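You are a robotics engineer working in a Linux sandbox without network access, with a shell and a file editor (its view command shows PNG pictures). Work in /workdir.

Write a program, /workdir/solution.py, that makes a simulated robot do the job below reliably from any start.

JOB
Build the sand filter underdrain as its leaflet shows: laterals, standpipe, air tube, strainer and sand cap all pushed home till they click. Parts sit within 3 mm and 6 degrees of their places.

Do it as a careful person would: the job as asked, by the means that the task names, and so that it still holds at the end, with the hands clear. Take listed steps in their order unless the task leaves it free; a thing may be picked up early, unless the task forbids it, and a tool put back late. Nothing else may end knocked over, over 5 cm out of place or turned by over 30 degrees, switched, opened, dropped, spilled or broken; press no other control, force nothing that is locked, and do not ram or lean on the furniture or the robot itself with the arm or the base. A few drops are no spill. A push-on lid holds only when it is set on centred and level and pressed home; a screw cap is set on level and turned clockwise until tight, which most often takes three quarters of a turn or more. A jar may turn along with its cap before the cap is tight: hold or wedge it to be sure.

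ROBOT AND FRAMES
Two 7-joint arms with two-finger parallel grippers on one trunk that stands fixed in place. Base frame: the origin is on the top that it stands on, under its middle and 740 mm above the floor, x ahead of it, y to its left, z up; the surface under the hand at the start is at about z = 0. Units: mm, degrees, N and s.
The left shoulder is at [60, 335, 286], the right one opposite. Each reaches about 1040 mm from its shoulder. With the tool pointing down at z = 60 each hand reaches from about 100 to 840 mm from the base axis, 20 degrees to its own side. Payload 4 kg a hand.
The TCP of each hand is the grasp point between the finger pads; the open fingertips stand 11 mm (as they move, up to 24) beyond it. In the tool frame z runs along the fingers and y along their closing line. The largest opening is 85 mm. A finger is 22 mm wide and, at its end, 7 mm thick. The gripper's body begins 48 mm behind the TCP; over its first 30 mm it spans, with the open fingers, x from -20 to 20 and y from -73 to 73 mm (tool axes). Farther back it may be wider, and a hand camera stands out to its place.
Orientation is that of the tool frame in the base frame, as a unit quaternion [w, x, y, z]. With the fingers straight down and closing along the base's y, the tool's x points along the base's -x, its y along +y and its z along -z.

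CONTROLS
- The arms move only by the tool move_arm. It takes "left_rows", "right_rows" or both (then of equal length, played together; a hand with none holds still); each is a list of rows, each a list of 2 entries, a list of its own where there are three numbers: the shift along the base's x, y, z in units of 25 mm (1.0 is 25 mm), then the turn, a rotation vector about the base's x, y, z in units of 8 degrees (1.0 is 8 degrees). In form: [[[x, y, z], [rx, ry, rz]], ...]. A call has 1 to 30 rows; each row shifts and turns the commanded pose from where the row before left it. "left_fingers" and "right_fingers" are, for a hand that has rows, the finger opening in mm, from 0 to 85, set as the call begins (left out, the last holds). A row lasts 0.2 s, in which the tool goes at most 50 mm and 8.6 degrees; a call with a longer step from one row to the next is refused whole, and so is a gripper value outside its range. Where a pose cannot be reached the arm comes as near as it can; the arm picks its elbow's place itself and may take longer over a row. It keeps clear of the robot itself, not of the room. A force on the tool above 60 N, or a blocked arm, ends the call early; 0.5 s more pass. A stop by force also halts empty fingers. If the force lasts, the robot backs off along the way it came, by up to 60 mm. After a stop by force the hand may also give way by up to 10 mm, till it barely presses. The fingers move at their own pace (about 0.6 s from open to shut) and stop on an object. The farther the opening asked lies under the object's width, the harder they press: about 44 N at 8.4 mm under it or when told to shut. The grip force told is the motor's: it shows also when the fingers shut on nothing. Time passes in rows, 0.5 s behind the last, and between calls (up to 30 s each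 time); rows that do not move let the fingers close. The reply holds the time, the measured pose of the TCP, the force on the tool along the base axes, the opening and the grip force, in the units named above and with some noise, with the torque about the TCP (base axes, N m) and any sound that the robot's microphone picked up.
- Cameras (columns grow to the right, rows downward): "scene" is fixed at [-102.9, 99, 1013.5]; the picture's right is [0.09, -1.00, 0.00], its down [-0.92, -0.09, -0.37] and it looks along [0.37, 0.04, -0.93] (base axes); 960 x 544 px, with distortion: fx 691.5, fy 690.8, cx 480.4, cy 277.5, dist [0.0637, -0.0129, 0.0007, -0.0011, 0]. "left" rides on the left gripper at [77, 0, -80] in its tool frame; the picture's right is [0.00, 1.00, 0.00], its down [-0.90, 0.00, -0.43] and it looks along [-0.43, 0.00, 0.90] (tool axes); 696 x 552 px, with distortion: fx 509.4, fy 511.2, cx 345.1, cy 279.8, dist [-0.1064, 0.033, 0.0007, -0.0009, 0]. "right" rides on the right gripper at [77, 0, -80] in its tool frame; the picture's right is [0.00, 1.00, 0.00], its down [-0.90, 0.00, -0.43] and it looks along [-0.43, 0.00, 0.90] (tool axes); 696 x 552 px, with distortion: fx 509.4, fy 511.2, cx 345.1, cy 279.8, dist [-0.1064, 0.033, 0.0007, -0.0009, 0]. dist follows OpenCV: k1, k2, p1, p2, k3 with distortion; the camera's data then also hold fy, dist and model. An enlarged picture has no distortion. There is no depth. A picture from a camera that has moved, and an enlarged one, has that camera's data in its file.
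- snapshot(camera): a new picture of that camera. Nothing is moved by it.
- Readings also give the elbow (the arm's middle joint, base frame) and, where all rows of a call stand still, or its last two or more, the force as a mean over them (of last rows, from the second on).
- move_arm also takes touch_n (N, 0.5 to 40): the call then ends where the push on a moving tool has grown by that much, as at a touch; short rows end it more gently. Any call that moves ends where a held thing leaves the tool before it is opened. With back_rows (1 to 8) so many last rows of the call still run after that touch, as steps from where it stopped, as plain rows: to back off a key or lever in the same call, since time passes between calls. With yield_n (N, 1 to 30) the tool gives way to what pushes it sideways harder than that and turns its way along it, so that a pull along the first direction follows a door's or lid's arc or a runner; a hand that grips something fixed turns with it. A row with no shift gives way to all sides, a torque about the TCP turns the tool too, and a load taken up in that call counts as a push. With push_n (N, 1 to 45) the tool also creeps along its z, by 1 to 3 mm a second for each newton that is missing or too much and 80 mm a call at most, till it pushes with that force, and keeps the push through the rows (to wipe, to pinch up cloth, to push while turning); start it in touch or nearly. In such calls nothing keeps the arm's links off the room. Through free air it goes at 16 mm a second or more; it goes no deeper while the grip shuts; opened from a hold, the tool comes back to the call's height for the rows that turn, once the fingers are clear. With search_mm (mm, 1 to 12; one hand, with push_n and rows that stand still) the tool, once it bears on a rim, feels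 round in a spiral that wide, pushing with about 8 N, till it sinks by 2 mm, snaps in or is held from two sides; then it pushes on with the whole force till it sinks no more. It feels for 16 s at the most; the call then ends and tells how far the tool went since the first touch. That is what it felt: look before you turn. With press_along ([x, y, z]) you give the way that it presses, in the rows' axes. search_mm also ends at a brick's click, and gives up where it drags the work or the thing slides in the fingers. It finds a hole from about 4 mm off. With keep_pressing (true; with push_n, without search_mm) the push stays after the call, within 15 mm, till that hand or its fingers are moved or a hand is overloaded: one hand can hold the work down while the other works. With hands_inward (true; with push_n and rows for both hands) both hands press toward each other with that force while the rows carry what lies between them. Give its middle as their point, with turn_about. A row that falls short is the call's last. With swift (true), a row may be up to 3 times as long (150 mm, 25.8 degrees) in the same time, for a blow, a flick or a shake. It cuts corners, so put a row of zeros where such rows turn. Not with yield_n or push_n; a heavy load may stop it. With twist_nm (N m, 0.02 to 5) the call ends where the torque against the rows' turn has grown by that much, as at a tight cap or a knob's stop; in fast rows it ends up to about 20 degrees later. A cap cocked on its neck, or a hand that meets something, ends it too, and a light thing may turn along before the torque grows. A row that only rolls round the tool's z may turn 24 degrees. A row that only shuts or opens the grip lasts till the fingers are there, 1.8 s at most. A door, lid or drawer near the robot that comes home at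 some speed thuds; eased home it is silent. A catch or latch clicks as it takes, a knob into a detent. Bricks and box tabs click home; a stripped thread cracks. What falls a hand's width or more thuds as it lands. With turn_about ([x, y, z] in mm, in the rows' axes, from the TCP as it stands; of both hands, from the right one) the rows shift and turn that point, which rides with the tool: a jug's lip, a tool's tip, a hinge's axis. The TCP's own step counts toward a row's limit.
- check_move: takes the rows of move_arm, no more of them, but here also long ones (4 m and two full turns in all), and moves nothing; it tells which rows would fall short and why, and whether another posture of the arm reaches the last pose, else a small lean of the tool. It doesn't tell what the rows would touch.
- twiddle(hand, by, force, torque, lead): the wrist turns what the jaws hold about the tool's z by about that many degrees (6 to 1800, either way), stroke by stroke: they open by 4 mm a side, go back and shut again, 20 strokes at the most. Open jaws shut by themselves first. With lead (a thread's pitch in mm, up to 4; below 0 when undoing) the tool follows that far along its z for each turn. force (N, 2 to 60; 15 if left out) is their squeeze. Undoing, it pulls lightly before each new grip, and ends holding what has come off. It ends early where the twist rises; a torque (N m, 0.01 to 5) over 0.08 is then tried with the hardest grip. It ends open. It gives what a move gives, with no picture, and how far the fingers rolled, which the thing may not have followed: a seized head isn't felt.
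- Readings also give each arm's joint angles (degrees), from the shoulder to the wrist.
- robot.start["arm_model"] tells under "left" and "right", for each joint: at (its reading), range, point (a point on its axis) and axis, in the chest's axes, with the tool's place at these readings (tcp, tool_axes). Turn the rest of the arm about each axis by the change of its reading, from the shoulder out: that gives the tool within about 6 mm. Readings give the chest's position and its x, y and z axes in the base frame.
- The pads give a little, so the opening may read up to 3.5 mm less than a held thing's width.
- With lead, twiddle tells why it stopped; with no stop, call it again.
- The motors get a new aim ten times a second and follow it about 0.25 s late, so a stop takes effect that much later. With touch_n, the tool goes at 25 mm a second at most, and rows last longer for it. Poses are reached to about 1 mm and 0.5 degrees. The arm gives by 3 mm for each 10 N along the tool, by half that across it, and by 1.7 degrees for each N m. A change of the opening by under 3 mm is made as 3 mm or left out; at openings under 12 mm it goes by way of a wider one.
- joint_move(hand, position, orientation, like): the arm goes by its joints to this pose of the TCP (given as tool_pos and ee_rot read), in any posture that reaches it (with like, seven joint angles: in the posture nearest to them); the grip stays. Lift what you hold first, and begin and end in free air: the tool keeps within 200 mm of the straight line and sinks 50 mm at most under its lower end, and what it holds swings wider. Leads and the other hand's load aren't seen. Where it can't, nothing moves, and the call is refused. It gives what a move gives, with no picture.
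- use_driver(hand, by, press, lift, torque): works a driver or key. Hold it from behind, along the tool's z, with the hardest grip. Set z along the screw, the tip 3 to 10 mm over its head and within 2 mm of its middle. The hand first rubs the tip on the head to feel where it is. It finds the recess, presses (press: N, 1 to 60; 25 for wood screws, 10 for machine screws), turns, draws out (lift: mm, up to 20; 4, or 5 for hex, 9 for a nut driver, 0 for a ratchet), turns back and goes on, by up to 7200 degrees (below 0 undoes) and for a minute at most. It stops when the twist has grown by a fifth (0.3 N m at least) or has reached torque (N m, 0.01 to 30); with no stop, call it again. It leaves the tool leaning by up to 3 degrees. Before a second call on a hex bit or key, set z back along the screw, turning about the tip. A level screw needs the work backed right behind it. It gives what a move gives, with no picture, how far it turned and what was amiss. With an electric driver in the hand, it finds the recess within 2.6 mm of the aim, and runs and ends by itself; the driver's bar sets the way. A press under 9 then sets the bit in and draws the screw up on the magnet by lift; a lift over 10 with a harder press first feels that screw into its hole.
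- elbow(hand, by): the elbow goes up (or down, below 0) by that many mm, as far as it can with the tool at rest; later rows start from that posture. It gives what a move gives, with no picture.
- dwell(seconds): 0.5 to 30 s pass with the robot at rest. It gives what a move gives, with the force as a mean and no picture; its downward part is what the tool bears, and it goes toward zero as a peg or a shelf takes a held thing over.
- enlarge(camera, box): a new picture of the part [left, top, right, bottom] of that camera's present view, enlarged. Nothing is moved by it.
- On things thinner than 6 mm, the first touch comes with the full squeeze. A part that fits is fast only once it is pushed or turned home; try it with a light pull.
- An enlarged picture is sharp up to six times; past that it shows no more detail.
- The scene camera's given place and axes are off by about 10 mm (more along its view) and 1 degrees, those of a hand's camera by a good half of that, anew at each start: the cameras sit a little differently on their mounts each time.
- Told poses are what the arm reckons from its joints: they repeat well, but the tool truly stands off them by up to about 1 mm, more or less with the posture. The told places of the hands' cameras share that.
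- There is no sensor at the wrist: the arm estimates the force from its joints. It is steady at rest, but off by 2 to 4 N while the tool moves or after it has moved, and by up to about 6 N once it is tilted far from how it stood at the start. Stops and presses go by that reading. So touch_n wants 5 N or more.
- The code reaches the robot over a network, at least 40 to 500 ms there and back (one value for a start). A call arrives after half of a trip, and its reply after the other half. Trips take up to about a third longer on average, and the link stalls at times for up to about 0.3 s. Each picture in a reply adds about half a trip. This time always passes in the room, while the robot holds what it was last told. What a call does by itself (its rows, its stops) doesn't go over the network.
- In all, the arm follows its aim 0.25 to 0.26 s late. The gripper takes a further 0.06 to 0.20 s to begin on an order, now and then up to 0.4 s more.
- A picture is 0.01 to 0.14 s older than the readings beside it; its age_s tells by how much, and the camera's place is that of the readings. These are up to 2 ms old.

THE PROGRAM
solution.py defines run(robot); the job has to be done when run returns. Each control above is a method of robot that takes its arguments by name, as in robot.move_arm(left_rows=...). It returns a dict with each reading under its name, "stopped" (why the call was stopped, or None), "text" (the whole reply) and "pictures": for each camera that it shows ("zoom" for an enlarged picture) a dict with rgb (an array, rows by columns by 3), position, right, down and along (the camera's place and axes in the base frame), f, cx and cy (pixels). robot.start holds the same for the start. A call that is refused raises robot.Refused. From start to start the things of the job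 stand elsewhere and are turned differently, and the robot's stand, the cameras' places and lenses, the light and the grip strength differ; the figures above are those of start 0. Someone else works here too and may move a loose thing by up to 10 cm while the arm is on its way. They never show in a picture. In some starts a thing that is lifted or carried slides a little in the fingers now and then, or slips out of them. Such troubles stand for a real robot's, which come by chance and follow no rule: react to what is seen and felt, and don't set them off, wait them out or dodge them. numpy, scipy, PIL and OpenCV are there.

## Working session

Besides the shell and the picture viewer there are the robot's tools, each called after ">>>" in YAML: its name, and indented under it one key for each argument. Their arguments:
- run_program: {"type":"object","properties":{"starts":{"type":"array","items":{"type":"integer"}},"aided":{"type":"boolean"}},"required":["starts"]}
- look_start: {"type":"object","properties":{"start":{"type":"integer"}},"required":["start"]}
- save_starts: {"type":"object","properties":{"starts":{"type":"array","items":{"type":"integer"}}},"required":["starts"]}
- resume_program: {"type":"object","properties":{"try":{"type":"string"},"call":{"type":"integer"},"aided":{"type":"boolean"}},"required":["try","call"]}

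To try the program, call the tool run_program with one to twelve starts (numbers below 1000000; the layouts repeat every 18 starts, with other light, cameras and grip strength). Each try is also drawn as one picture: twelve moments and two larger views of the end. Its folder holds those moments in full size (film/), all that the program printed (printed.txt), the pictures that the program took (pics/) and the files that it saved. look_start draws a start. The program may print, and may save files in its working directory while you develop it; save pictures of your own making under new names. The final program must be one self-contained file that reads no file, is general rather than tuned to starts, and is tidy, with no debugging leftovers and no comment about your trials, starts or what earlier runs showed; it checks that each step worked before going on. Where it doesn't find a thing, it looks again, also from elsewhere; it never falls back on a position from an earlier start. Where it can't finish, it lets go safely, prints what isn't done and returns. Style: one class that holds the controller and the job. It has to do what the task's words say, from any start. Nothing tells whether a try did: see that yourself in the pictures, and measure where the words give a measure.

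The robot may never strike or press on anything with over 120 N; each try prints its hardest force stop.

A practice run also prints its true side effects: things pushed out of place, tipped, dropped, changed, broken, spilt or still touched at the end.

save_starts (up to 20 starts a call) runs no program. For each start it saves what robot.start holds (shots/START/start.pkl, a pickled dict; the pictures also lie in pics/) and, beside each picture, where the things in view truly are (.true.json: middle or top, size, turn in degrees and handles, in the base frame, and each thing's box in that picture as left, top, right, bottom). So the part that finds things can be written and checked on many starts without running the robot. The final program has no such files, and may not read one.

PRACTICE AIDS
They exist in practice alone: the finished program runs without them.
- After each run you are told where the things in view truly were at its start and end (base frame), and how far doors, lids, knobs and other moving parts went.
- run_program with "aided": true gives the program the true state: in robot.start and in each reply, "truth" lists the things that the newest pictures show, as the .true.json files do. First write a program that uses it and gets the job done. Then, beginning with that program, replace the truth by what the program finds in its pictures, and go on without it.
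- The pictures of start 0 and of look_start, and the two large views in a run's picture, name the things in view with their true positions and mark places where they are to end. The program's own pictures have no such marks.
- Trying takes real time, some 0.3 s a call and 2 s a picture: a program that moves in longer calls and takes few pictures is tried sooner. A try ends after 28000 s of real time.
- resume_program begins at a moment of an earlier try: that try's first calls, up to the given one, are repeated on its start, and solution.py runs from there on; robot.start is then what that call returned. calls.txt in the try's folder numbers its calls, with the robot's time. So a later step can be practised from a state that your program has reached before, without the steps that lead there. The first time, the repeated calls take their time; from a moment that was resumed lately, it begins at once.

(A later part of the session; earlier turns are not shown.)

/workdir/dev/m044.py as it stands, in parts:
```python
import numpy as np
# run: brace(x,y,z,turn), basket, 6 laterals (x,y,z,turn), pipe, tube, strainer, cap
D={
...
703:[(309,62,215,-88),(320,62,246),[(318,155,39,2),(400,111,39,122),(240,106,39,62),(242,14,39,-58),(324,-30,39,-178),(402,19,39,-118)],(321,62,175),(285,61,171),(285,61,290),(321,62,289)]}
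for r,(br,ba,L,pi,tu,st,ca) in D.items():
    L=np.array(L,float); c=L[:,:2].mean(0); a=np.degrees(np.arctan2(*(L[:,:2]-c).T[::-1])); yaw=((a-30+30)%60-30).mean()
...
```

>>> run_program:
  starts: [826,822,812,816,818,825,811,813,815,817,820,827]
  aided: false

```text
start 826: the program ran to its end; ended at 1991 s after 1362 calls; force stops 0; side effects: none; picture: runs/047_start826/film.png
truly, at the start (base frame, mm): tube brace middle [133.0, 86.0, 15.0], turned 106.0 degrees; diffuser basket middle [404.0, 219.0, 34.0], turned 24.0 degrees; slotted lateral middle [162.0, 352.0, 27.0], turned 0.0 degrees; slotted lateral middle [214.0, 352.0, 27.0], turned 0.0 degrees; slotted lateral middle [266.0, 352.0, 27.0], turned 0.0 degrees; slotted lateral middle [318.0, 352.0, 27.0], turned 0.0 degrees; slotted lateral middle [370.0, 352.0, 27.0], turned 0.0 degrees; slotted lateral middle [422.0, 352.0, 27.0], turned 0.0 degrees; grey standpipe middle [270.0, -172.0, 31.0], turned -90.0 degrees; air tube middle [439.0, -66.0, 27.0], turned 180.0 degrees; air strainer middle [221.0, -46.0, 17.0], turned 164.0 degrees; sand cap middle [320.0, 20.0, 18.0], turned 55.0 degrees; vacuum head leaflet middle [569.0, 440.0, 133.0], turned -90.0 degrees; underdrain leaflet middle [569.0, 10.0, 133.0], turned -90.0 degrees; orange swim shorts middle [310.0, 623.0, 9.0], its own corners (two of the hem, then the upper outer ends) [[372.0, 441.0, 4.0], [386.0, 461.0, 13.0], [464.0, 575.0, 2.0], [464.0, 564.0, 14.0]], the middle of its top edge [468.0, 754.0, 17.0], 33% lying open; underdrain hub middle [270.0, 110.0, 44.0], turned -90.0 degrees
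truly, at the end (base frame, mm): tube brace middle [260.0, 109.0, 215.0], turned -89.0 degrees; diffuser basket middle [272.0, 109.0, 246.0], turned 51.0 degrees; slotted lateral middle [273.0, 16.0, 39.0], turned -179.0 degrees; slotted lateral middle [353.0, 63.0, 39.0], turned 60.0 degrees; slotted lateral middle [352.0, 156.0, 39.0], turned 120.0 degrees; slotted lateral middle [192.0, 62.0, 39.0], turned -60.0 degrees; slotted lateral middle [271.0, 201.0, 39.0], turned 1.0 degrees; slotted lateral middle [192.0, 154.0, 39.0], turned 61.0 degrees; grey standpipe middle [272.0, 109.0, 175.0], turned 34.0 degrees; air tube middle [236.0, 109.0, 171.0], turned -30.0 degrees; air strainer middle [236.0, 109.0, 290.0], turned -123.0 degrees; sand cap middle [272.0, 109.0, 289.0], turned 21.0 degrees; kit box leaflet middle [454.0, -410.0, 121.0], turned -90.0 degrees; orange swim shorts middle [310.0, 623.0, 9.0], its own corners (two of the hem, then the upper outer ends) [[372.0, 441.0, 4.0], [386.0, 461.0, 13.0], [464.0, 575.0, 2.0], [464.0, 564.0, 14.0]], the middle of its top edge [468.0, 754.0, 17.0], 33% lying open; vacuum head leaflet middle [569.0, 440.0, 133.0], turned -90.0 degrees; teal swim shirt middle [254.0, -369.0, 11.0], its own corners (two of the hem, then the upper outer ends) [[230.0, -249.0, 13.0], [296.0, -251.0, 9.0], [324.0, -338.0, 9.0], [182.0, -336.0, 11.0]], the middle of its top edge [252.0, -244.0, 8.0], 27% lying open
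truly, parts that move: kitchen scale tare button slides from 0 (shut) to 2 (open) mm: -0 at the start, -0 to -0 on the way, -0 at the end
Setback: the lateral sits askew on its seat
Setback: the cap is not in the fingers
The underdrain is built.

start 822: the program ran to its end; ended at 2126 s after 1257 calls; force stops 0; side effects: none; picture: runs/047_start822/film.png
truly, at the start (base frame, mm): tube brace middle [405.0, 184.0, 15.0], turned -29.0 degrees; diffuser basket middle [222.0, 4.0, 34.0], turned 171.0 degrees; slotted lateral middle [162.0, 352.0, 27.0], turned 0.0 degrees; slotted lateral middle [214.0, 352.0, 27.0], turned 0.0 degrees; slotted lateral middle [266.0, 352.0, 27.0], turned 0.0 degrees; slotted lateral middle [318.0, 352.0, 27.0], turned 0.0 degrees; slotted lateral middle [370.0, 352.0, 27.0], turned 0.0 degrees; slotted lateral middle [422.0, 352.0, 27.0], turned 0.0 degrees; grey standpipe middle [270.0, -172.0, 31.0], turned -90.0 degrees; air tube middle [439.0, -66.0, 27.0], turned 180.0 degrees; air strainer middle [245.0, -69.0, 17.0], turned 51.0 degrees; sand cap middle [137.0, -33.0, 18.0], turned -9.0 degrees; vacuum head leaflet middle [569.0, 440.0, 133.0], turned -90.0 degrees; underdrain leaflet middle [569.0, 10.0, 133.0], turned -90.0 degrees; underdrain hub middle [270.0, 110.0, 44.0], turned -90.0 degrees; orange swim shorts middle [310.0, 623.0, 9.0], its own corners (two of the hem, then the upper outer ends) [[372.0, 441.0, 4.0], [386.0, 461.0, 13.0], [464.0, 575.0, 2.0], [464.0, 564.0, 14.0]], the middle of its top edge [468.0, 754.0, 17.0], 33% lying open
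truly, at the end (base frame, mm): tube brace middle [259.0, 111.0, 215.0], turned -92.0 degrees; diffuser basket middle [271.0, 112.0, 246.0], turned 131.0 degrees; slotted lateral middle [270.0, 19.0, 39.0], turned 179.0 degrees; slotted lateral middle [351.0, 65.0, 39.0], turned 59.0 degrees; slotted lateral middle [352.0, 157.0, 39.0], turned 119.0 degrees; slotted lateral middle [191.0, 66.0, 39.0], turned -61.0 degrees; slotted lateral middle [272.0, 204.0, 39.0], turned -1.0 degrees; slotted lateral middle [191.0, 159.0, 39.0], turned 59.0 degrees; grey standpipe middle [271.0, 112.0, 175.0], turned 33.0 degrees; air tube middle [235.0, 112.0, 171.0], turned -31.0 degrees; air strainer middle [235.0, 112.0, 290.0], turned -74.0 degrees; sand cap middle [271.0, 112.0, 289.0], turned -61.0 degrees; kit box leaflet middle [454.0, -410.0, 121.0], turned -90.0 degrees; orange swim shorts middle [310.0, 623.0, 9.0], its own corners (two of the hem, then the upper outer ends) [[372.0, 441.0, 4.0], [386.0, 461.0, 13.0], [464.0, 575.0, 2.0], [464.0, 564.0, 14.0]], the middle of its top edge [468.0, 754.0, 17.0], 33% lying open; vacuum head leaflet middle [569.0, 440.0, 133.0], turned -90.0 degrees; teal swim shirt middle [254.0, -369.0, 11.0], its own corners (two of the hem, then the upper outer ends) [[230.0, -249.0, 13.0], [296.0, -251.0, 9.0], [324.0, -338.0, 9.0], [182.0, -336.0, 11.0]], the middle of its top edge [252.0, -244.0, 8.0], 27% lying open
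truly, parts that move: kitchen scale tare button slides from 0 (shut) to 2 (open) mm: -0 at the start, -0 to -0 on the way, -0 at the end
Setback: the brace is not in the fingers
Setback: the air tube is not in the fingers
The underdrain is built.

start 812: the program ran to its end; ended at 1401 s after 952 calls; force stops 0; side effects: none; picture: runs/047_start812/film.png
truly, at the start (base frame, mm): tube brace middle [163.0, -125.0, 15.0], turned 69.0 degrees; diffuser basket middle [144.0, 11.0, 34.0], turned -167.0 degrees; slotted lateral middle [162.0, 302.0, 27.0], turned 0.0 degrees; slotted lateral middle [214.0, 302.0, 27.0], turned 0.0 degrees; slotted lateral middle [266.0, 302.0, 27.0], turned 0.0 degrees; slotted lateral middle [318.0, 302.0, 27.0], turned 0.0 degrees; slotted lateral middle [370.0, 302.0, 27.0], turned 0.0 degrees; slotted lateral middle [422.0, 302.0, 27.0], turned 0.0 degrees; grey standpipe middle [270.0, -222.0, 31.0], turned -90.0 degrees; air tube middle [439.0, -116.0, 27.0], turned 180.0 degrees; air strainer middle [98.0, 80.0, 8.0], turned 135.0 degrees; sand cap middle [391.0, -145.0, 18.0], turned 54.0 degrees; underdrain leaflet middle [569.0, -40.0, 133.0], turned -90.0 degrees; underdrain hub middle [270.0, 60.0, 44.0], turned -90.0 degrees; vacuum head leaflet middle [569.0, 390.0, 133.0], turned -90.0 degrees; underdrain board middle [290.0, 60.0, 14.0], turned -90.0 degrees
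truly, at the end (base frame, mm): tube brace middle [259.0, 61.0, 215.0], turned -90.0 degrees; diffuser basket middle [271.0, 61.0, 246.0], turned 178.0 degrees; slotted lateral middle [191.0, 108.0, 39.0], turned -120.0 degrees; slotted lateral middle [271.0, 154.0, 39.0], turned 0.0 degrees; slotted lateral middle [351.0, 107.0, 39.0], turned 120.0 degrees; slotted lateral middle [271.0, -31.0, 39.0], turned 180.0 degrees; slotted lateral middle [191.0, 15.0, 39.0], turned -60.0 degrees; slotted lateral middle [351.0, 15.0, 39.0], turned -120.0 degrees; grey standpipe middle [271.0, 61.0, 175.0], turned 50.0 degrees; air tube middle [235.0, 61.0, 171.0], turned -45.0 degrees; air strainer middle [235.0, 61.0, 290.0], turned 154.0 degrees; sand cap middle [271.0, 61.0, 289.0], turned -36.0 degrees; kit box leaflet middle [454.0, -460.0, 121.0], turned -90.0 degrees; orange swim shorts middle [310.0, 573.0, 9.0], its own corners (two of the hem, then the upper outer ends) [[372.0, 391.0, 4.0], [386.0, 411.0, 13.0], [464.0, 525.0, 2.0], [464.0, 514.0, 14.0]], the middle of its top edge [468.0, 704.0, 17.0], 33% lying open; teal swim shirt middle [254.0, -419.0, 11.0], its own corners (two of the hem, then the upper outer ends) [[230.0, -299.0, 13.0], [296.0, -301.0, 9.0], [324.0, -388.0, 9.0], [182.0, -386.0, 11.0]], the middle of its top edge [252.0, -294.0, 8.0], 27% lying open; vacuum head leaflet middle [569.0, 390.0, 133.0], turned -90.0 degrees
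truly, parts that move: kitchen scale tare button slides from 0 (shut) to 2 (open) mm: -0 at the start, -0 to -0 on the way, -0 at the end
The underdrain is built.

start 816: the program ran to its end; ended at 1521 s after 1032 calls; force stops 0; side effects: none; picture: runs/047_start816/film.png
truly, at the start (base frame, mm): tube brace middle [215.0, 178.0, 15.0], turned 94.0 degrees; slotted lateral middle [212.0, 302.0, 27.0], turned 0.0 degrees; slotted lateral middle [264.0, 302.0, 27.0], turned 0.0 degrees; slotted lateral middle [316.0, 302.0, 27.0], turned 0.0 degrees; slotted lateral middle [368.0, 302.0, 27.0], turned 0.0 degrees; slotted lateral middle [420.0, 302.0, 27.0], turned 0.0 degrees; slotted lateral middle [472.0, 302.0, 27.0], turned 0.0 degrees; grey standpipe middle [320.0, -222.0, 31.0], turned -90.0 degrees; air tube middle [489.0, -116.0, 27.0], turned 180.0 degrees; air strainer middle [398.0, -79.0, 17.0], turned 151.0 degrees; sand cap middle [184.0, 61.0, 18.0], turned 114.0 degrees; vacuum head leaflet middle [619.0, 390.0, 133.0], turned -90.0 degrees; orange swim shorts middle [360.0, 573.0, 9.0], its own corners (two of the hem, then the upper outer ends) [[422.0, 391.0, 4.0], [436.0, 411.0, 13.0], [514.0, 525.0, 2.0], [514.0, 514.0, 14.0]], the middle of its top edge [518.0, 704.0, 17.0], 33% lying open; underdrain hub middle [320.0, 60.0, 44.0], turned -90.0 degrees; underdrain board middle [340.0, 60.0, 14.0], turned -90.0 degrees; underdrain leaflet middle [619.0, -40.0, 133.0], turned -90.0 degrees
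truly, at the end (base frame, mm): tube brace middle [309.0, 61.0, 215.0], turned -92.0 degrees; diffuser basket middle [321.0, 61.0, 246.0], turned 26.0 degrees; slotted lateral middle [242.0, 108.0, 39.0], turned 59.0 degrees; slotted lateral middle [402.0, 106.0, 39.0], turned 119.0 degrees; slotted lateral middle [322.0, 153.0, 39.0], turned -1.0 degrees; slotted lateral middle [241.0, 16.0, 39.0], turned -61.0 degrees; slotted lateral middle [320.0, -32.0, 39.0], turned 179.0 degrees; slotted lateral middle [401.0, 14.0, 39.0], turned -121.0 degrees; grey standpipe middle [321.0, 61.0, 175.0], turned 32.0 degrees; air tube middle [285.0, 61.0, 171.0], turned -46.0 degrees; air strainer middle [285.0, 61.0, 290.0], turned -147.0 degrees; sand cap middle [321.0, 61.0, 289.0], turned 180.0 degrees; kit box leaflet middle [504.0, -460.0, 121.0], turned -90.0 degrees; orange swim shorts middle [360.0, 573.0, 9.0], its own corners (two of the hem, then the upper outer ends) [[422.0, 391.0, 4.0], [436.0, 411.0, 13.0], [514.0, 525.0, 2.0], [514.0, 514.0, 14.0]], the middle of its top edge [518.0, 704.0, 17.0], 33% lying open; teal swim shirt middle [304.0, -419.0, 11.0], its own corners (two of the hem, then the upper outer ends) [[280.0, -299.0, 13.0], [346.0, -301.0, 9.0], [374.0, -388.0, 9.0], [232.0, -386.0, 11.0]], the middle of its top edge [302.0, -294.0, 8.0], 27% lying open; silver electrode plate middle [165.0, -585.0, 71.0], turned -90.0 degrees
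The underdrain is built.

start 818: the program ran to its end; ended at 1802 s after 1218 calls; force stops 1, the hardest at 60 N; side effects: none; picture: runs/047_start818/film.png
truly, at the start (base frame, mm): tube brace middle [134.0, 142.0, 15.0], turned 154.0 degrees; diffuser basket middle [204.0, -6.0, 34.0], turned 113.0 degrees; slotted lateral middle [162.0, 352.0, 27.0], turned 0.0 degrees; slotted lateral middle [214.0, 352.0, 27.0], turned 0.0 degrees; slotted lateral middle [266.0, 352.0, 27.0], turned 0.0 degrees; slotted lateral middle [318.0, 352.0, 27.0], turned 0.0 degrees; slotted lateral middle [370.0, 352.0, 27.0], turned 0.0 degrees; slotted lateral middle [422.0, 352.0, 27.0], turned 0.0 degrees; grey standpipe middle [270.0, -172.0, 31.0], turned -90.0 degrees; air tube middle [439.0, -66.0, 27.0], turned 180.0 degrees; air strainer middle [142.0, 217.0, 17.0], turned -77.0 degrees; sand cap middle [391.0, 56.0, 18.0], turned -26.0 degrees; vacuum head leaflet middle [569.0, 440.0, 133.0], turned -90.0 degrees; underdrain leaflet middle [569.0, 10.0, 133.0], turned -90.0 degrees; underdrain hub middle [270.0, 110.0, 44.0], turned -90.0 degrees; orange swim shorts middle [310.0, 623.0, 9.0], its own corners (two of the hem, then the upper outer ends) [[372.0, 441.0, 4.0], [386.0, 461.0, 13.0], [464.0, 575.0, 2.0], [464.0, 564.0, 14.0]], the middle of its top edge [468.0, 754.0, 17.0], 33% lying open
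truly, at the end (base frame, mm): tube brace middle [265.0, 100.0, 215.0], turned -90.0 degrees; diffuser basket middle [276.0, 99.0, 246.0], turned 78.0 degrees; slotted lateral middle [357.0, 146.0, 39.0], turned 120.0 degrees; slotted lateral middle [277.0, 192.0, 39.0], turned 0.0 degrees; slotted lateral middle [356.0, 53.0, 39.0], turned 60.0 degrees; slotted lateral middle [276.0, 7.0, 39.0], turned 0.0 degrees; slotted lateral middle [196.0, 146.0, 39.0], turned 60.0 degrees; slotted lateral middle [196.0, 54.0, 39.0], turned 120.0 degrees; grey standpipe middle [276.0, 100.0, 175.0], turned 33.0 degrees; air tube middle [240.0, 100.0, 171.0], turned 28.0 degrees; air strainer middle [240.0, 100.0, 290.0], turned -55.0 degrees; sand cap middle [276.0, 100.0, 289.0], turned -41.0 degrees; kit box leaflet middle [454.0, -410.0, 121.0], turned -90.0 degrees; orange swim shorts middle [310.0, 623.0, 9.0], its own corners (two of the hem, then the upper outer ends) [[372.0, 441.0, 4.0], [386.0, 461.0, 13.0], [464.0, 575.0, 2.0], [464.0, 564.0, 14.0]], the middle of its top edge [468.0, 754.0, 17.0], 33% lying open; vacuum head leaflet middle [569.0, 440.0, 133.0], turned -90.0 degrees; teal swim shirt middle [254.0, -369.0, 11.0], its own corners (two of the hem, then the upper outer ends) [[230.0, -249.0, 13.0], [296.0, -251.0, 9.0], [324.0, -338.0, 9.0], [182.0, -336.0, 11.0]], the middle of its top edge [252.0, -244.0, 8.0], 27% lying open
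truly, parts that move: kitchen scale tare button slides from 0 (shut) to 2 (open) mm: -0 at the start, -0 to -0 on the way, -0 at the end
Setback: the left arm was stopped on its way: stopped (left hand): the held thing left the tool; the commanded pose is now the measured one
Setback: the left arm was stopped on its way: stopped (left hand): the held thing left the tool; the commanded pose is now the measured one
The underdrain is built.

start 825: the program ran to its end; ended at 1578 s after 1029 calls; force stops 0; side effects: none; picture: runs/047_start825/film.png
truly, at the start (base frame, mm): tube brace middle [429.0, -20.0, 15.0], turned 145.0 degrees; diffuser basket middle [435.0, -111.0, 34.0], turned 79.0 degrees; slotted lateral middle [212.0, 302.0, 27.0], turned 0.0 degrees; slotted lateral middle [264.0, 302.0, 27.0], turned 0.0 degrees; slotted lateral middle [316.0, 302.0, 27.0], turned 0.0 degrees; slotted lateral middle [368.0, 302.0, 27.0], turned 0.0 degrees; slotted lateral middle [420.0, 302.0, 27.0], turned 0.0 degrees; slotted lateral middle [472.0, 302.0, 27.0], turned 0.0 degrees; grey standpipe middle [320.0, -222.0, 31.0], turned -90.0 degrees; air tube middle [489.0, -116.0, 27.0], turned 180.0 degrees; air strainer middle [230.0, -50.0, 17.0], turned 96.0 degrees; sand cap middle [213.0, -103.0, 18.0], turned -30.0 degrees; vacuum head leaflet middle [619.0, 390.0, 133.0], turned -90.0 degrees; underdrain hub middle [320.0, 60.0, 44.0], turned -90.0 degrees; underdrain leaflet middle [619.0, -40.0, 133.0], turned -90.0 degrees; underdrain board middle [340.0, 60.0, 14.0], turned -90.0 degrees
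truly, at the end (base frame, mm): tube brace middle [309.0, 61.0, 215.0], turned -90.0 degrees; diffuser basket middle [320.0, 61.0, 246.0], turned 125.0 degrees; slotted lateral middle [240.0, 16.0, 39.0], turned -61.0 degrees; slotted lateral middle [401.0, 106.0, 39.0], turned 119.0 degrees; slotted lateral middle [321.0, 153.0, 39.0], turned -1.0 degrees; slotted lateral middle [319.0, -31.0, 39.0], turned 179.0 degrees; slotted lateral middle [400.0, 14.0, 39.0], turned -121.0 degrees; slotted lateral middle [241.0, 108.0, 39.0], turned 59.0 degrees; grey standpipe middle [320.0, 61.0, 175.0], turned 33.0 degrees; air tube middle [284.0, 61.0, 171.0], turned 30.0 degrees; air strainer middle [284.0, 61.0, 290.0], turned -148.0 degrees; sand cap middle [320.0, 61.0, 289.0], turned 6.0 degrees; kit box leaflet middle [504.0, -460.0, 121.0], turned -90.0 degrees; orange swim shorts middle [360.0, 573.0, 9.0], its own corners (two of the hem, then the upper outer ends) [[422.0, 391.0, 4.0], [436.0, 411.0, 13.0], [514.0, 525.0, 2.0], [514.0, 514.0, 14.0]], the middle of its top edge [518.0, 704.0, 17.0], 33% lying open; teal swim shirt middle [304.0, -419.0, 11.0], its own corners (two of the hem, then the upper outer ends) [[280.0, -299.0, 13.0], [346.0, -301.0, 9.0], [374.0, -388.0, 9.0], [232.0, -386.0, 11.0]], the middle of its top edge [302.0, -294.0, 8.0], 27% lying open; silver electrode plate middle [165.0, -585.0, 71.0], turned -90.0 degrees
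The underdrain is built.

start 811: the program ran to its end; ended at 1465 s after 1098 calls; force stops 0; side effects: none; picture: runs/047_start811/film.png
truly, at the start (base frame, mm): tube brace middle [452.0, -2.0, 15.0], turned 3.0 degrees; diffuser basket middle [197.0, -20.0, 34.0], turned -77.0 degrees; slotted lateral middle [212.0, 302.0, 27.0], turned 0.0 degrees; slotted lateral middle [264.0, 302.0, 27.0], turned 0.0 degrees; slotted lateral middle [316.0, 302.0, 27.0], turned 0.0 degrees; slotted lateral middle [368.0, 302.0, 27.0], turned 0.0 degrees; slotted lateral middle [420.0, 302.0, 27.0], turned 0.0 degrees; slotted lateral middle [472.0, 302.0, 27.0], turned 0.0 degrees; grey standpipe middle [320.0, -222.0, 31.0], turned -90.0 degrees; air tube middle [489.0, -116.0, 27.0], turned 180.0 degrees; air strainer middle [318.0, -154.0, 17.0], turned -168.0 degrees; sand cap middle [205.0, 158.0, 18.0], turned 143.0 degrees; underdrain leaflet middle [619.0, -40.0, 133.0], turned -90.0 degrees; vacuum head leaflet middle [619.0, 390.0, 133.0], turned -90.0 degrees; underdrain hub middle [320.0, 60.0, 44.0], turned -90.0 degrees; underdrain board middle [340.0, 60.0, 14.0], turned -90.0 degrees
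truly, at the end (base frame, mm): tube brace middle [309.0, 61.0, 215.0], turned -89.0 degrees; diffuser basket middle [321.0, 60.0, 246.0], turned -109.0 degrees; slotted lateral middle [401.0, 107.0, 39.0], turned 120.0 degrees; slotted lateral middle [241.0, 14.0, 39.0], turned -60.0 degrees; slotted lateral middle [321.0, 153.0, 39.0], turned 0.0 degrees; slotted lateral middle [321.0, -32.0, 39.0], turned -180.0 degrees; slotted lateral middle [401.0, 14.0, 39.0], turned -120.0 degrees; slotted lateral middle [241.0, 106.0, 39.0], turned 60.0 degrees; grey standpipe middle [321.0, 60.0, 175.0], turned 35.0 degrees; air tube middle [285.0, 60.0, 171.0], turned -45.0 degrees; air strainer middle [285.0, 60.0, 290.0], turned -137.0 degrees; sand cap middle [321.0, 60.0, 289.0], turned 110.0 degrees; kit box leaflet middle [504.0, -460.0, 121.0], turned -90.0 degrees; orange swim shorts middle [360.0, 573.0, 9.0], its own corners (two of the hem, then the upper outer ends) [[422.0, 391.0, 4.0], [436.0, 411.0, 13.0], [514.0, 525.0, 2.0], [514.0, 514.0, 14.0]], the middle of its top edge [518.0, 704.0, 17.0], 33% lying open; teal swim shirt middle [304.0, -419.0, 11.0], its own corners (two of the hem, then the upper outer ends) [[280.0, -299.0, 13.0], [346.0, -301.0, 9.0], [374.0, -388.0, 9.0], [232.0, -386.0, 11.0]], the middle of its top edge [302.0, -294.0, 8.0], 27% lying open; silver electrode plate middle [165.0, -585.0, 71.0], turned -90.0 degrees
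The underdrain is built.

start 813: the program ran to its end; ended at 1534 s after 1080 calls; force stops 0; side effects: none; picture: runs/047_start813/film.png
truly, at the start (base frame, mm): tube brace middle [414.0, -52.0, 15.0], turned -17.0 degrees; diffuser basket middle [257.0, -147.0, 34.0], turned 69.0 degrees; slotted lateral middle [212.0, 302.0, 27.0], turned 0.0 degrees; slotted lateral middle [264.0, 302.0, 27.0], turned 0.0 degrees; slotted lateral middle [316.0, 302.0, 27.0], turned 0.0 degrees; slotted lateral middle [368.0, 302.0, 27.0], turned 0.0 degrees; slotted lateral middle [420.0, 302.0, 27.0], turned 0.0 degrees; slotted lateral middle [472.0, 302.0, 27.0], turned 0.0 degrees; grey standpipe middle [320.0, -222.0, 31.0], turned -90.0 degrees; air tube middle [489.0, -116.0, 27.0], turned -180.0 degrees; air strainer middle [184.0, 95.0, 17.0], turned -140.0 degrees; sand cap middle [232.0, -64.0, 18.0], turned 40.0 degrees; underdrain hub middle [320.0, 60.0, 44.0], turned -90.0 degrees; vacuum head leaflet middle [619.0, 390.0, 133.0], turned -90.0 degrees; underdrain leaflet middle [619.0, -40.0, 133.0], turned -90.0 degrees; underdrain board middle [340.0, 60.0, 14.0], turned -90.0 degrees
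truly, at the end (base frame, mm): tube brace middle [308.0, 60.0, 215.0], turned -91.0 degrees; diffuser basket middle [320.0, 60.0, 246.0], turned 15.0 degrees; slotted lateral middle [239.0, 15.0, 39.0], turned -62.0 degrees; slotted lateral middle [402.0, 103.0, 39.0], turned 118.0 degrees; slotted lateral middle [323.0, 152.0, 39.0], turned -2.0 degrees; slotted lateral middle [318.0, -33.0, 39.0], turned 178.0 degrees; slotted lateral middle [399.0, 11.0, 39.0], turned 59.0 degrees; slotted lateral middle [242.0, 108.0, 39.0], turned 58.0 degrees; grey standpipe middle [320.0, 59.0, 175.0], turned 33.0 degrees; air tube middle [284.0, 60.0, 171.0], turned -45.0 degrees; air strainer middle [284.0, 60.0, 290.0], turned 117.0 degrees; sand cap middle [320.0, 59.0, 289.0], turned 82.0 degrees; kit box leaflet middle [504.0, -460.0, 121.0], turned -90.0 degrees; orange swim shorts middle [360.0, 573.0, 9.0], its own corners (two of the hem, then the upper outer ends) [[421.0, 391.0, 4.0], [436.0, 411.0, 13.0], [514.0, 525.0, 2.0], [514.0, 515.0, 14.0]], the middle of its top edge [518.0, 705.0, 17.0], 33% lying open; teal swim shirt middle [304.0, -419.0, 11.0], its own corners (two of the hem, then the upper outer ends) [[281.0, -299.0, 13.0], [346.0, -301.0, 9.0], [374.0, -388.0, 9.0], [232.0, -386.0, 11.0]], the middle of its top edge [302.0, -294.0, 8.0], 27% lying open; silver electrode plate middle [165.0, -585.0, 71.0], turned -90.0 degrees
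truly, parts that move: kitchen scale tare button slides from 0 (shut) to 2 (open) mm: -0 at the start, -0 to -0 on the way, -0 at the end
Setback: the strainer is not in the fingers
Setback: the lateral is not in the fingers
Setback: the brace is not in the fingers
The underdrain is built.

start 815: the program ran to its end; ended at 1634 s after 1061 calls; force stops 0; side effects: none; picture: runs/047_start815/film.png
truly, at the start (base frame, mm): tube brace middle [136.0, 70.0, 15.0], turned 112.0 degrees; diffuser basket middle [136.0, -8.0, 34.0], turned 103.0 degrees; slotted lateral middle [162.0, 302.0, 27.0], turned 0.0 degrees; slotted lateral middle [214.0, 302.0, 27.0], turned 0.0 degrees; slotted lateral middle [266.0, 302.0, 27.0], turned 0.0 degrees; slotted lateral middle [318.0, 302.0, 27.0], turned 0.0 degrees; slotted lateral middle [370.0, 302.0, 27.0], turned 0.0 degrees; slotted lateral middle [422.0, 302.0, 27.0], turned 0.0 degrees; grey standpipe middle [270.0, -222.0, 31.0], turned -90.0 degrees; air tube middle [439.0, -116.0, 27.0], turned 180.0 degrees; air strainer middle [167.0, 138.0, 17.0], turned -153.0 degrees; sand cap middle [242.0, -129.0, 18.0], turned 66.0 degrees; underdrain leaflet middle [569.0, -40.0, 133.0], turned -90.0 degrees; underdrain hub middle [270.0, 60.0, 44.0], turned -90.0 degrees; vacuum head leaflet middle [569.0, 390.0, 133.0], turned -90.0 degrees; underdrain board middle [290.0, 60.0, 14.0], turned -90.0 degrees
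truly, at the end (base frame, mm): tube brace middle [260.0, 62.0, 215.0], turned -92.0 degrees; diffuser basket middle [272.0, 62.0, 246.0], turned 67.0 degrees; slotted lateral middle [191.0, 17.0, 39.0], turned -61.0 degrees; slotted lateral middle [273.0, 154.0, 39.0], turned -1.0 degrees; slotted lateral middle [353.0, 107.0, 39.0], turned 119.0 degrees; slotted lateral middle [271.0, -30.0, 39.0], turned 179.0 degrees; slotted lateral middle [351.0, 15.0, 39.0], turned -121.0 degrees; slotted lateral middle [193.0, 109.0, 39.0], turned 59.0 degrees; grey standpipe middle [272.0, 62.0, 175.0], turned 49.0 degrees; air tube middle [236.0, 62.0, 171.0], turned -45.0 degrees; air strainer middle [236.0, 62.0, 290.0], turned 164.0 degrees; sand cap middle [272.0, 62.0, 289.0], turned 11.0 degrees; kit box leaflet middle [454.0, -460.0, 121.0], turned -90.0 degrees; orange swim shorts middle [310.0, 573.0, 9.0], its own corners (two of the hem, then the upper outer ends) [[372.0, 391.0, 4.0], [386.0, 411.0, 13.0], [464.0, 525.0, 2.0], [464.0, 514.0, 14.0]], the middle of its top edge [468.0, 704.0, 17.0], 33% lying open; teal swim shirt middle [254.0, -419.0, 11.0], its own corners (two of the hem, then the upper outer ends) [[230.0, -299.0, 13.0], [296.0, -301.0, 9.0], [324.0, -388.0, 9.0], [182.0, -386.0, 11.0]], the middle of its top edge [252.0, -294.0, 8.0], 27% lying open; vacuum head leaflet middle [569.0, 390.0, 133.0], turned -90.0 degrees
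Setback: the lateral is not in the fingers
The underdrain is built.

start 817: the program ran to its end; ended at 1739 s after 1112 calls; force stops 0; side effects: none; picture: runs/047_start817/film.png
truly, at the start (base frame, mm): tube brace middle [207.0, -7.0, 15.0], turned -159.0 degrees; diffuser basket middle [156.0, 115.0, 34.0], turned -152.0 degrees; slotted lateral middle [162.0, 352.0, 27.0], turned 0.0 degrees; slotted lateral middle [214.0, 352.0, 27.0], turned 0.0 degrees; slotted lateral middle [266.0, 352.0, 27.0], turned 0.0 degrees; slotted lateral middle [318.0, 352.0, 27.0], turned 0.0 degrees; slotted lateral middle [370.0, 352.0, 27.0], turned 0.0 degrees; slotted lateral middle [422.0, 352.0, 27.0], turned 0.0 degrees; grey standpipe middle [270.0, -172.0, 31.0], turned -90.0 degrees; air tube middle [439.0, -66.0, 27.0], turned -180.0 degrees; air strainer middle [356.0, 108.0, 17.0], turned -152.0 degrees; sand cap middle [368.0, 24.0, 18.0], turned -35.0 degrees; vacuum head leaflet middle [569.0, 440.0, 133.0], turned -90.0 degrees; underdrain leaflet middle [569.0, 10.0, 133.0], turned -90.0 degrees; underdrain hub middle [270.0, 110.0, 44.0], turned -90.0 degrees; underdrain board middle [290.0, 110.0, 14.0], turned -90.0 degrees
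truly, at the end (base frame, mm): tube brace middle [258.0, 110.0, 215.0], turned -89.0 degrees; diffuser basket middle [270.0, 111.0, 246.0], turned 148.0 degrees; slotted lateral middle [271.0, 203.0, 39.0], turned 0.0 degrees; slotted lateral middle [270.0, 18.0, 39.0], turned 180.0 degrees; slotted lateral middle [351.0, 156.0, 39.0], turned 120.0 degrees; slotted lateral middle [350.0, 64.0, 39.0], turned -120.0 degrees; slotted lateral middle [190.0, 65.0, 39.0], turned -60.0 degrees; slotted lateral middle [191.0, 157.0, 39.0], turned 60.0 degrees; grey standpipe middle [271.0, 110.0, 175.0], turned 34.0 degrees; air tube middle [235.0, 111.0, 171.0], turned -30.0 degrees; air strainer middle [235.0, 111.0, 290.0], turned -103.0 degrees; sand cap middle [271.0, 110.0, 289.0], turned -89.0 degrees; kit box leaflet middle [454.0, -410.0, 121.0], turned -90.0 degrees; orange swim shorts middle [310.0, 623.0, 9.0], its own corners (two of the hem, then the upper outer ends) [[371.0, 441.0, 4.0], [386.0, 461.0, 13.0], [464.0, 575.0, 2.0], [464.0, 565.0, 14.0]], the middle of its top edge [468.0, 755.0, 17.0], 33% lying open; vacuum head leaflet middle [569.0, 440.0, 133.0], turned -90.0 degrees; teal swim shirt middle [254.0, -369.0, 11.0], its own corners (two of the hem, then the upper outer ends) [[231.0, -249.0, 13.0], [296.0, -251.0, 9.0], [324.0, -338.0, 9.0], [182.0, -336.0, 11.0]], the middle of its top edge [252.0, -244.0, 8.0], 27% lying open
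truly, parts that move: kitchen scale tare button slides from 0 (shut) to 2 (open) mm: -0 at the start, -0 to -0 on the way, -0 at the end
Setback: the strainer is not in the fingers
The underdrain is built.

start 820: the program ran to its end; ended at 1674 s after 1018 calls; force stops 0; side effects: none; picture: runs/047_start820/film.png
truly, at the start (base frame, mm): slotted lateral middle [212.0, 352.0, 27.0], turned 0.0 degrees; slotted lateral middle [264.0, 352.0, 27.0], turned 0.0 degrees; slotted lateral middle [316.0, 352.0, 27.0], turned 0.0 degrees; slotted lateral middle [368.0, 352.0, 27.0], turned 0.0 degrees; slotted lateral middle [420.0, 352.0, 27.0], turned 0.0 degrees; slotted lateral middle [472.0, 352.0, 27.0], turned 0.0 degrees; grey standpipe middle [320.0, -172.0, 31.0], turned -90.0 degrees; air tube middle [489.0, -66.0, 27.0], turned 180.0 degrees; air strainer middle [490.0, 254.0, 17.0], turned 91.0 degrees; sand cap middle [441.0, -32.0, 18.0], turned -161.0 degrees; underdrain hub middle [320.0, 110.0, 44.0], turned -90.0 degrees; vacuum head leaflet middle [619.0, 440.0, 133.0], turned -90.0 degrees; underdrain board middle [340.0, 110.0, 14.0], turned -90.0 degrees; underdrain leaflet middle [619.0, 10.0, 133.0], turned -90.0 degrees; orange swim shorts middle [360.0, 623.0, 9.0], its own corners (two of the hem, then the upper outer ends) [[422.0, 441.0, 4.0], [436.0, 461.0, 13.0], [514.0, 575.0, 2.0], [514.0, 564.0, 14.0]], the middle of its top edge [518.0, 754.0, 17.0], 33% lying open
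truly, at the end (base frame, mm): tube brace middle [310.0, 111.0, 215.0], turned -88.0 degrees; diffuser basket middle [322.0, 110.0, 246.0], turned 79.0 degrees; slotted lateral middle [402.0, 157.0, 39.0], turned 120.0 degrees; slotted lateral middle [323.0, 18.0, 39.0], turned -179.0 degrees; slotted lateral middle [321.0, 203.0, 39.0], turned 1.0 degrees; slotted lateral middle [242.0, 63.0, 39.0], turned -60.0 degrees; slotted lateral middle [402.0, 65.0, 39.0], turned -119.0 degrees; slotted lateral middle [242.0, 156.0, 39.0], turned 61.0 degrees; grey standpipe middle [322.0, 110.0, 175.0], turned 34.0 degrees; air tube middle [286.0, 110.0, 171.0], turned -31.0 degrees; air strainer middle [286.0, 110.0, 290.0], turned -146.0 degrees; sand cap middle [322.0, 110.0, 289.0], turned -76.0 degrees; kit box leaflet middle [504.0, -410.0, 121.0], turned -90.0 degrees; orange swim shorts middle [360.0, 623.0, 9.0], its own corners (two of the hem, then the upper outer ends) [[422.0, 441.0, 4.0], [436.0, 461.0, 13.0], [514.0, 575.0, 2.0], [514.0, 564.0, 14.0]], the middle of its top edge [518.0, 754.0, 17.0], 33% lying open; teal swim shirt middle [304.0, -369.0, 11.0], its own corners (two of the hem, then the upper outer ends) [[280.0, -249.0, 13.0], [346.0, -251.0, 9.0], [374.0, -338.0, 9.0], [232.0, -336.0, 11.0]], the middle of its top edge [302.0, -244.0, 8.0], 27% lying open; silver electrode plate middle [165.0, -535.0, 71.0], turned -90.0 degrees
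truly, parts that move: kitchen scale tare button slides from 0 (shut) to 2 (open) mm: -0 at the start, -0 to -0 on the way, -0 at the end
The underdrain is built.

start 827: the program ran to its end; ended at 1425 s after 980 calls; force stops 0; side effects: none; picture: runs/047_start827/film.png
truly, at the start (base frame, mm): tube brace middle [187.0, -3.0, 15.0], turned 109.0 degrees; diffuser basket middle [410.0, -121.0, 34.0], turned -94.0 degrees; slotted lateral middle [212.0, 302.0, 27.0], turned 0.0 degrees; slotted lateral middle [264.0, 302.0, 27.0], turned 0.0 degrees; slotted lateral middle [316.0, 302.0, 27.0], turned 0.0 degrees; slotted lateral middle [368.0, 302.0, 27.0], turned 0.0 degrees; slotted lateral middle [420.0, 302.0, 27.0], turned 0.0 degrees; slotted lateral middle [472.0, 302.0, 27.0], turned 0.0 degrees; grey standpipe middle [320.0, -222.0, 31.0], turned -90.0 degrees; air tube middle [489.0, -116.0, 27.0], turned 180.0 degrees; air strainer middle [255.0, -103.0, 17.0], turned -11.0 degrees; sand cap middle [167.0, -88.0, 16.0], turned -137.0 degrees; vacuum head leaflet middle [619.0, 390.0, 133.0], turned -90.0 degrees; orange swim shorts middle [360.0, 573.0, 9.0], its own corners (two of the hem, then the upper outer ends) [[422.0, 391.0, 4.0], [436.0, 411.0, 13.0], [514.0, 525.0, 2.0], [514.0, 514.0, 14.0]], the middle of its top edge [518.0, 704.0, 17.0], 33% lying open; underdrain hub middle [320.0, 60.0, 44.0], turned -90.0 degrees; underdrain board middle [340.0, 60.0, 14.0], turned -90.0 degrees
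truly, at the end (base frame, mm): tube brace middle [310.0, 61.0, 215.0], turned -92.0 degrees; diffuser basket middle [322.0, 60.0, 246.0], turned -65.0 degrees; slotted lateral middle [241.0, 17.0, 39.0], turned -62.0 degrees; slotted lateral middle [403.0, 105.0, 39.0], turned 119.0 degrees; slotted lateral middle [324.0, 153.0, 39.0], turned -1.0 degrees; slotted lateral middle [401.0, 13.0, 39.0], turned -121.0 degrees; slotted lateral middle [319.0, -31.0, 39.0], turned 179.0 degrees; slotted lateral middle [243.0, 109.0, 39.0], turned 59.0 degrees; grey standpipe middle [322.0, 61.0, 175.0], turned 32.0 degrees; air tube middle [286.0, 62.0, 171.0], turned -46.0 degrees; air strainer middle [286.0, 62.0, 290.0], turned -162.0 degrees; sand cap middle [322.0, 61.0, 289.0], turned -80.0 degrees; kit box leaflet middle [504.0, -460.0, 121.0], turned -90.0 degrees; orange swim shorts middle [360.0, 573.0, 9.0], its own corners (two of the hem, then the upper outer ends) [[422.0, 391.0, 4.0], [436.0, 411.0, 13.0], [514.0, 525.0, 2.0], [514.0, 514.0, 14.0]], the middle of its top edge [518.0, 704.0, 17.0], 33% lying open; teal swim shirt middle [304.0, -419.0, 11.0], its own corners (two of the hem, then the upper outer ends) [[280.0, -299.0, 13.0], [346.0, -301.0, 9.0], [374.0, -388.0, 9.0], [232.0, -386.0, 11.0]], the middle of its top edge [302.0, -294.0, 8.0], 27% lying open; silver electrode plate middle [165.0, -585.0, 71.0], turned -90.0 degrees
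Setback: the lateral is not where it was
The underdrain is built.
```

```bash
cd /workdir; cmp solution.py dev/final_v8.py && cmp solution.py runs/047_start827/solution.py && echo same; python3 - <<'E'
import re
s=open('dev/m044.py').read()
D='''D={
826:[(260,109,215,-89),(272,109,246),[(273,16,39),(353,63,39),(352,156,39),(192,62,39),(271,201,39),(192,154,39)],(272,109,175),(236,109,171),(236,109,290),(272,109,289)],
822:[(259,111,215,-92),(271,112,246),[(270,19,39),(351,65,39),(352,157,39),(191,66,39),(272,204,39),(191,159,39)],(271,112,175),(235,112,171),(235,112,290),(271,112,289)],
812:[(259,61,215,-90),(271,61,246),[(191,108,39),(271,154,39),(351,107,39),(271,-31,39),(191,15,39),(351,15,39)],(271,61,175),(235,61,171),(235,61,290),(271,61,289)],
816:[(309,61,215,-92),(321,61,246),[(242,108,39),(402,106,39),(322,153,39),(241,16,39),(320,-32,39),(401,14,39)],(321,61,175),(285,61,171),(285,61,290),(321,61,289)],
818:[(265,100,215,-90),(276,99,246),[(357,146,39),(277,192,39),(356,53,39),(276,7,39),(196,146,39),(196,54,39)],(276,100,175),(240,100,171),(240,100,290),(276,100,289)],
825:[(309,61,215,-90),(320,61,246),[(240,16,39),(401,106,39),(321,153,39),(319,-31,39),(400,14,39),(241,108,39)],(320,61,175),(284,61,171),(284,61,290),(320,61,289)],
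811:[(309,61,215,-89),(321,60,246),[(401,107,39),(241,14,39),(321,153,39),(321,-32,39),(401,14,39),(241,106,39)],(321,60,175),(285,60,171),(285,60,290),(321,60,289)],
813:[(308,60,215,-91),(320,60,246),[(239,15,39),(402,103,39),(323,152,39),(318,-33,39),(399,11,39),(242,108,39)],(320,59,175),(284,60,171),(284,60,290),(320,59,289)],
815:[(260,62,215,-92),(272,62,246),[(191,17,39),(273,154,39),(353,107,39),(271,-30,39),(351,15,39),(193,109,39)],(272,62,175),(236,62,171),(236,62,290),(272,62,289)],
817:[(258,110,215,-89),(270,111,246),[(271,203,39),(270,18,39),(351,156,39),(350,64,39),(190,65,39),(191,157,39)],(271,110,175),(235,111,171),(235,111,290),(271,110,289)],
820:[(310,111,215,-88),(322,110,246),[(402,157,39),(323,18,39),(321,203,39),(242,63,39),(402,65,39),(242,156,39)],(322,110,175),(286,110,171),(286,110,290),(322,110,289)],
827:[(310,61,215,-92),(322,60,246),[(241,17,39),(403,105,39),(324,153,39),(401,13,39),(319,-31,39),(243,109,39)],(322,61,175),(286,62,171),(286,62,290),(322,61,289)]}
'''
exec('import numpy as np\n'+D+s[s.index('for r,(br'):])
import cv2,glob,numpy as np
ims=[]
for r in [826,822,812,816,818,825,811,813,815,817,820,827]:
    a=cv2.imread(sorted(glob.glob(f'runs/047_start{r}/film/*.png'))[-1]); a=cv2.resize(a,(480,300),interpolation=cv2.INTER_AREA); cv2.putText(a,str(r),(5,22),0,0.8,(0,255,255),2); ims.append(a)
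cv2.imwrite('/tmp/ends.png',np.vstack([np.hstack(ims[i:i+3]) for i in range(0,12,3)]))
E
cat runs/047_start*/printed.txt | cut -c1-60 | sort | uniq -c
```

```text
same
826 yaw 0.5 lateral r 92.1-92.8 worst other 0.7 mm, brace turn off 0.5 deg
822 yaw -0.5 lateral r 92.3-93.1 worst other 0.8 mm, brace turn off -1.5 deg
812 yaw -0.1 lateral r 92.1-92.7 worst other 0.4 mm, brace turn off 0.1 deg
816 yaw -0.7 lateral r 92.0-92.8 worst other 0.4 mm, brace turn off -1.3 deg
818 yaw -0.2 lateral r 92.3-93.0 worst other 0.7 mm, brace turn off 0.2 deg
825 yaw -0.7 lateral r 92.0-92.5 worst other 0.7 mm, brace turn off 0.7 deg
811 yaw 0.1 lateral r 92.1-92.7 worst other 0.7 mm, brace turn off 0.9 deg
813 yaw -1.6 lateral r 92.2-92.8 worst other 0.8 mm, brace turn off 0.6 deg
815 yaw -0.8 lateral r 91.9-92.7 worst other 0.5 mm, brace turn off -1.2 deg
817 yaw -0.4 lateral r 92.1-92.5 worst other 0.8 mm, brace turn off 1.4 deg
820 yaw 0.5 lateral r 92.0-93.0 worst other 0.8 mm, brace turn off 1.5 deg
827 yaw -1.4 lateral r 92.0-92.6 worst other 1.0 mm, brace turn off -0.6 deg
      1 Setback: the air tube is not in the fingers
      2 Setback: the brace is not in the fingers
      1 Setback: the cap is not in the fingers
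      2 Setback: the lateral is not in the fingers
      1 Setback: the lateral is not where it was
      1 Setback: the lateral sits askew on its seat
      2 Setback: the left arm was stopped on its way: stopped (left 
      2 Setback: the strainer is not in the fingers
     12 The underdrain is built.
```

View /tmp/ends.png

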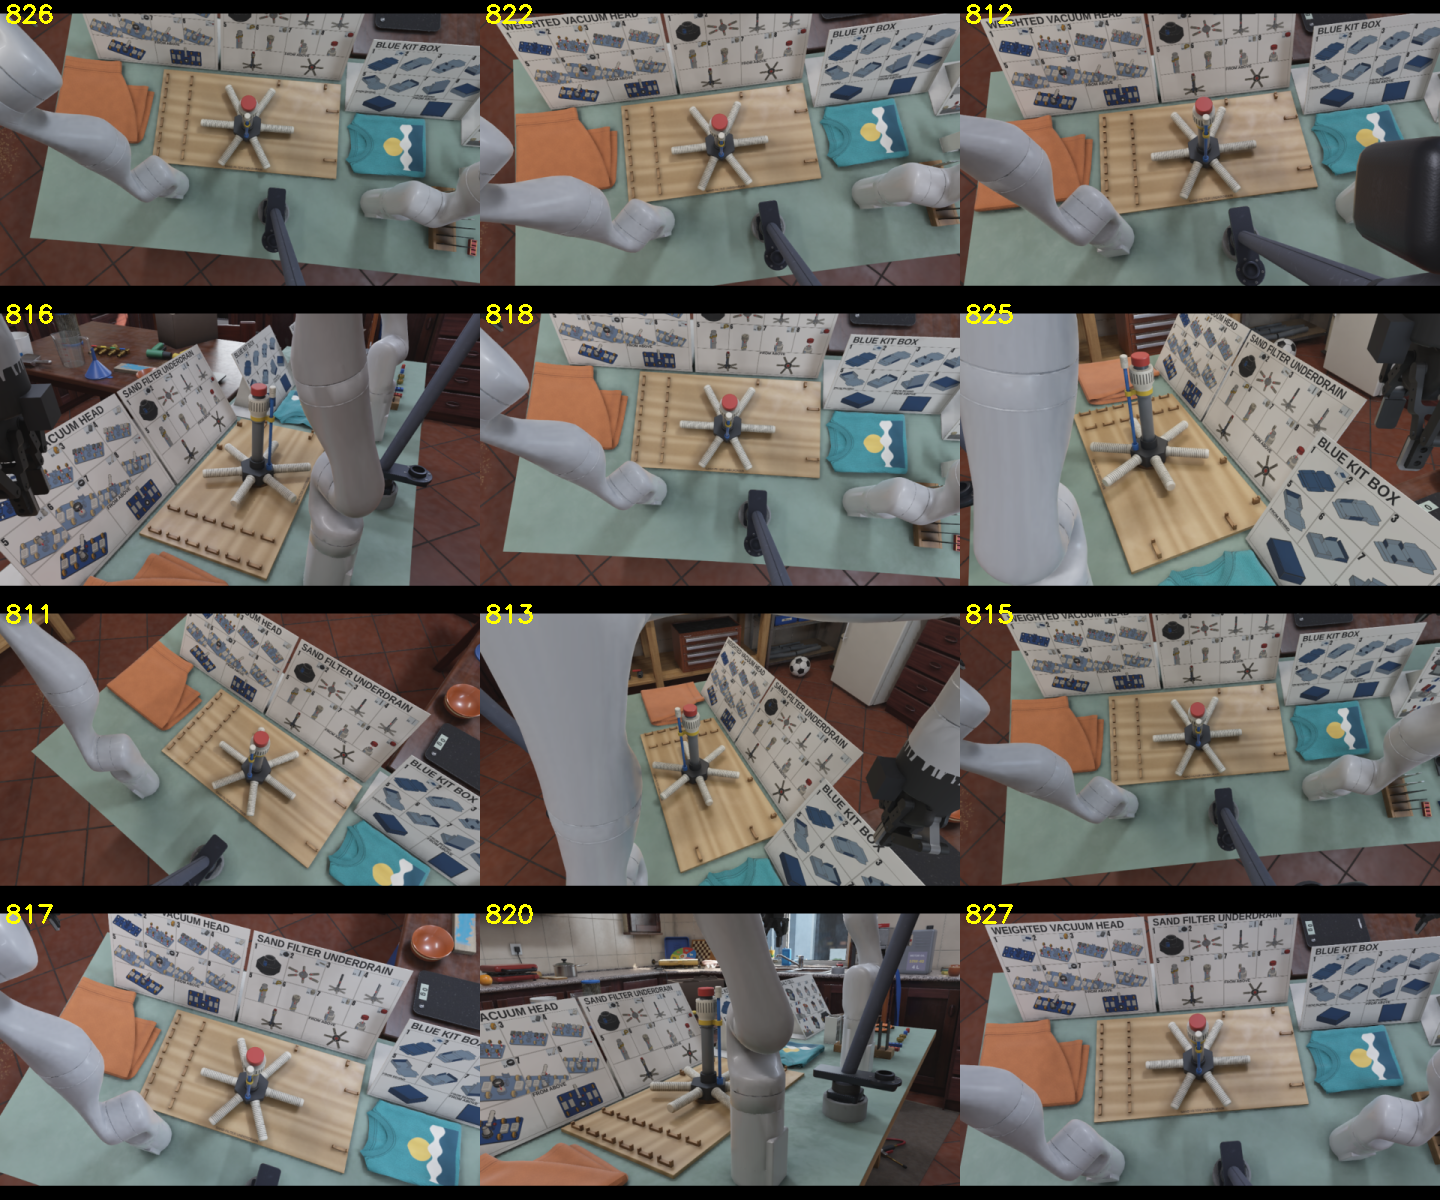

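```bash
cd /workdir && cmp solution.py dev/final_v8.py && echo identical && python3 -c "import ast;t=ast.parse(open('solution.py').read());print([ (type(n).__name__, n.name) for n in t.body if isinstance(n,(ast.ClassDef,ast.FunctionDef))])" && wc -l solution.py && grep -nE "open\(|pickle|imread|imwrite|truth|np\.load|np\.save" solution.py || true
```

```text
identical
[('FunctionDef', 'turn'), ('FunctionDef', 'frame'), ('FunctionDef', 'spin'), ('FunctionDef', 'moved'), ('FunctionDef', 'unit'), ('FunctionDef', 'screw'), ('FunctionDef', 'between'), ('FunctionDef', 'block'), ('FunctionDef', 'barrel'), ('FunctionDef', 'distance'), ('FunctionDef', 'finger_reach'), ('FunctionDef', 'hand_balls'), ('FunctionDef', 'upright'), ('FunctionDef', 'loop'), ('FunctionDef', 'fingertips_down'), ('FunctionDef', 'hub_lines'), ('FunctionDef', 'beside'), ('FunctionDef', 'astride'), ('FunctionDef', 'crosswise'), ('FunctionDef', 'behind'), ('FunctionDef', 'describe'), ('ClassDef', 'Builder'), ('FunctionDef', 'run')]
1857 solution.py
```

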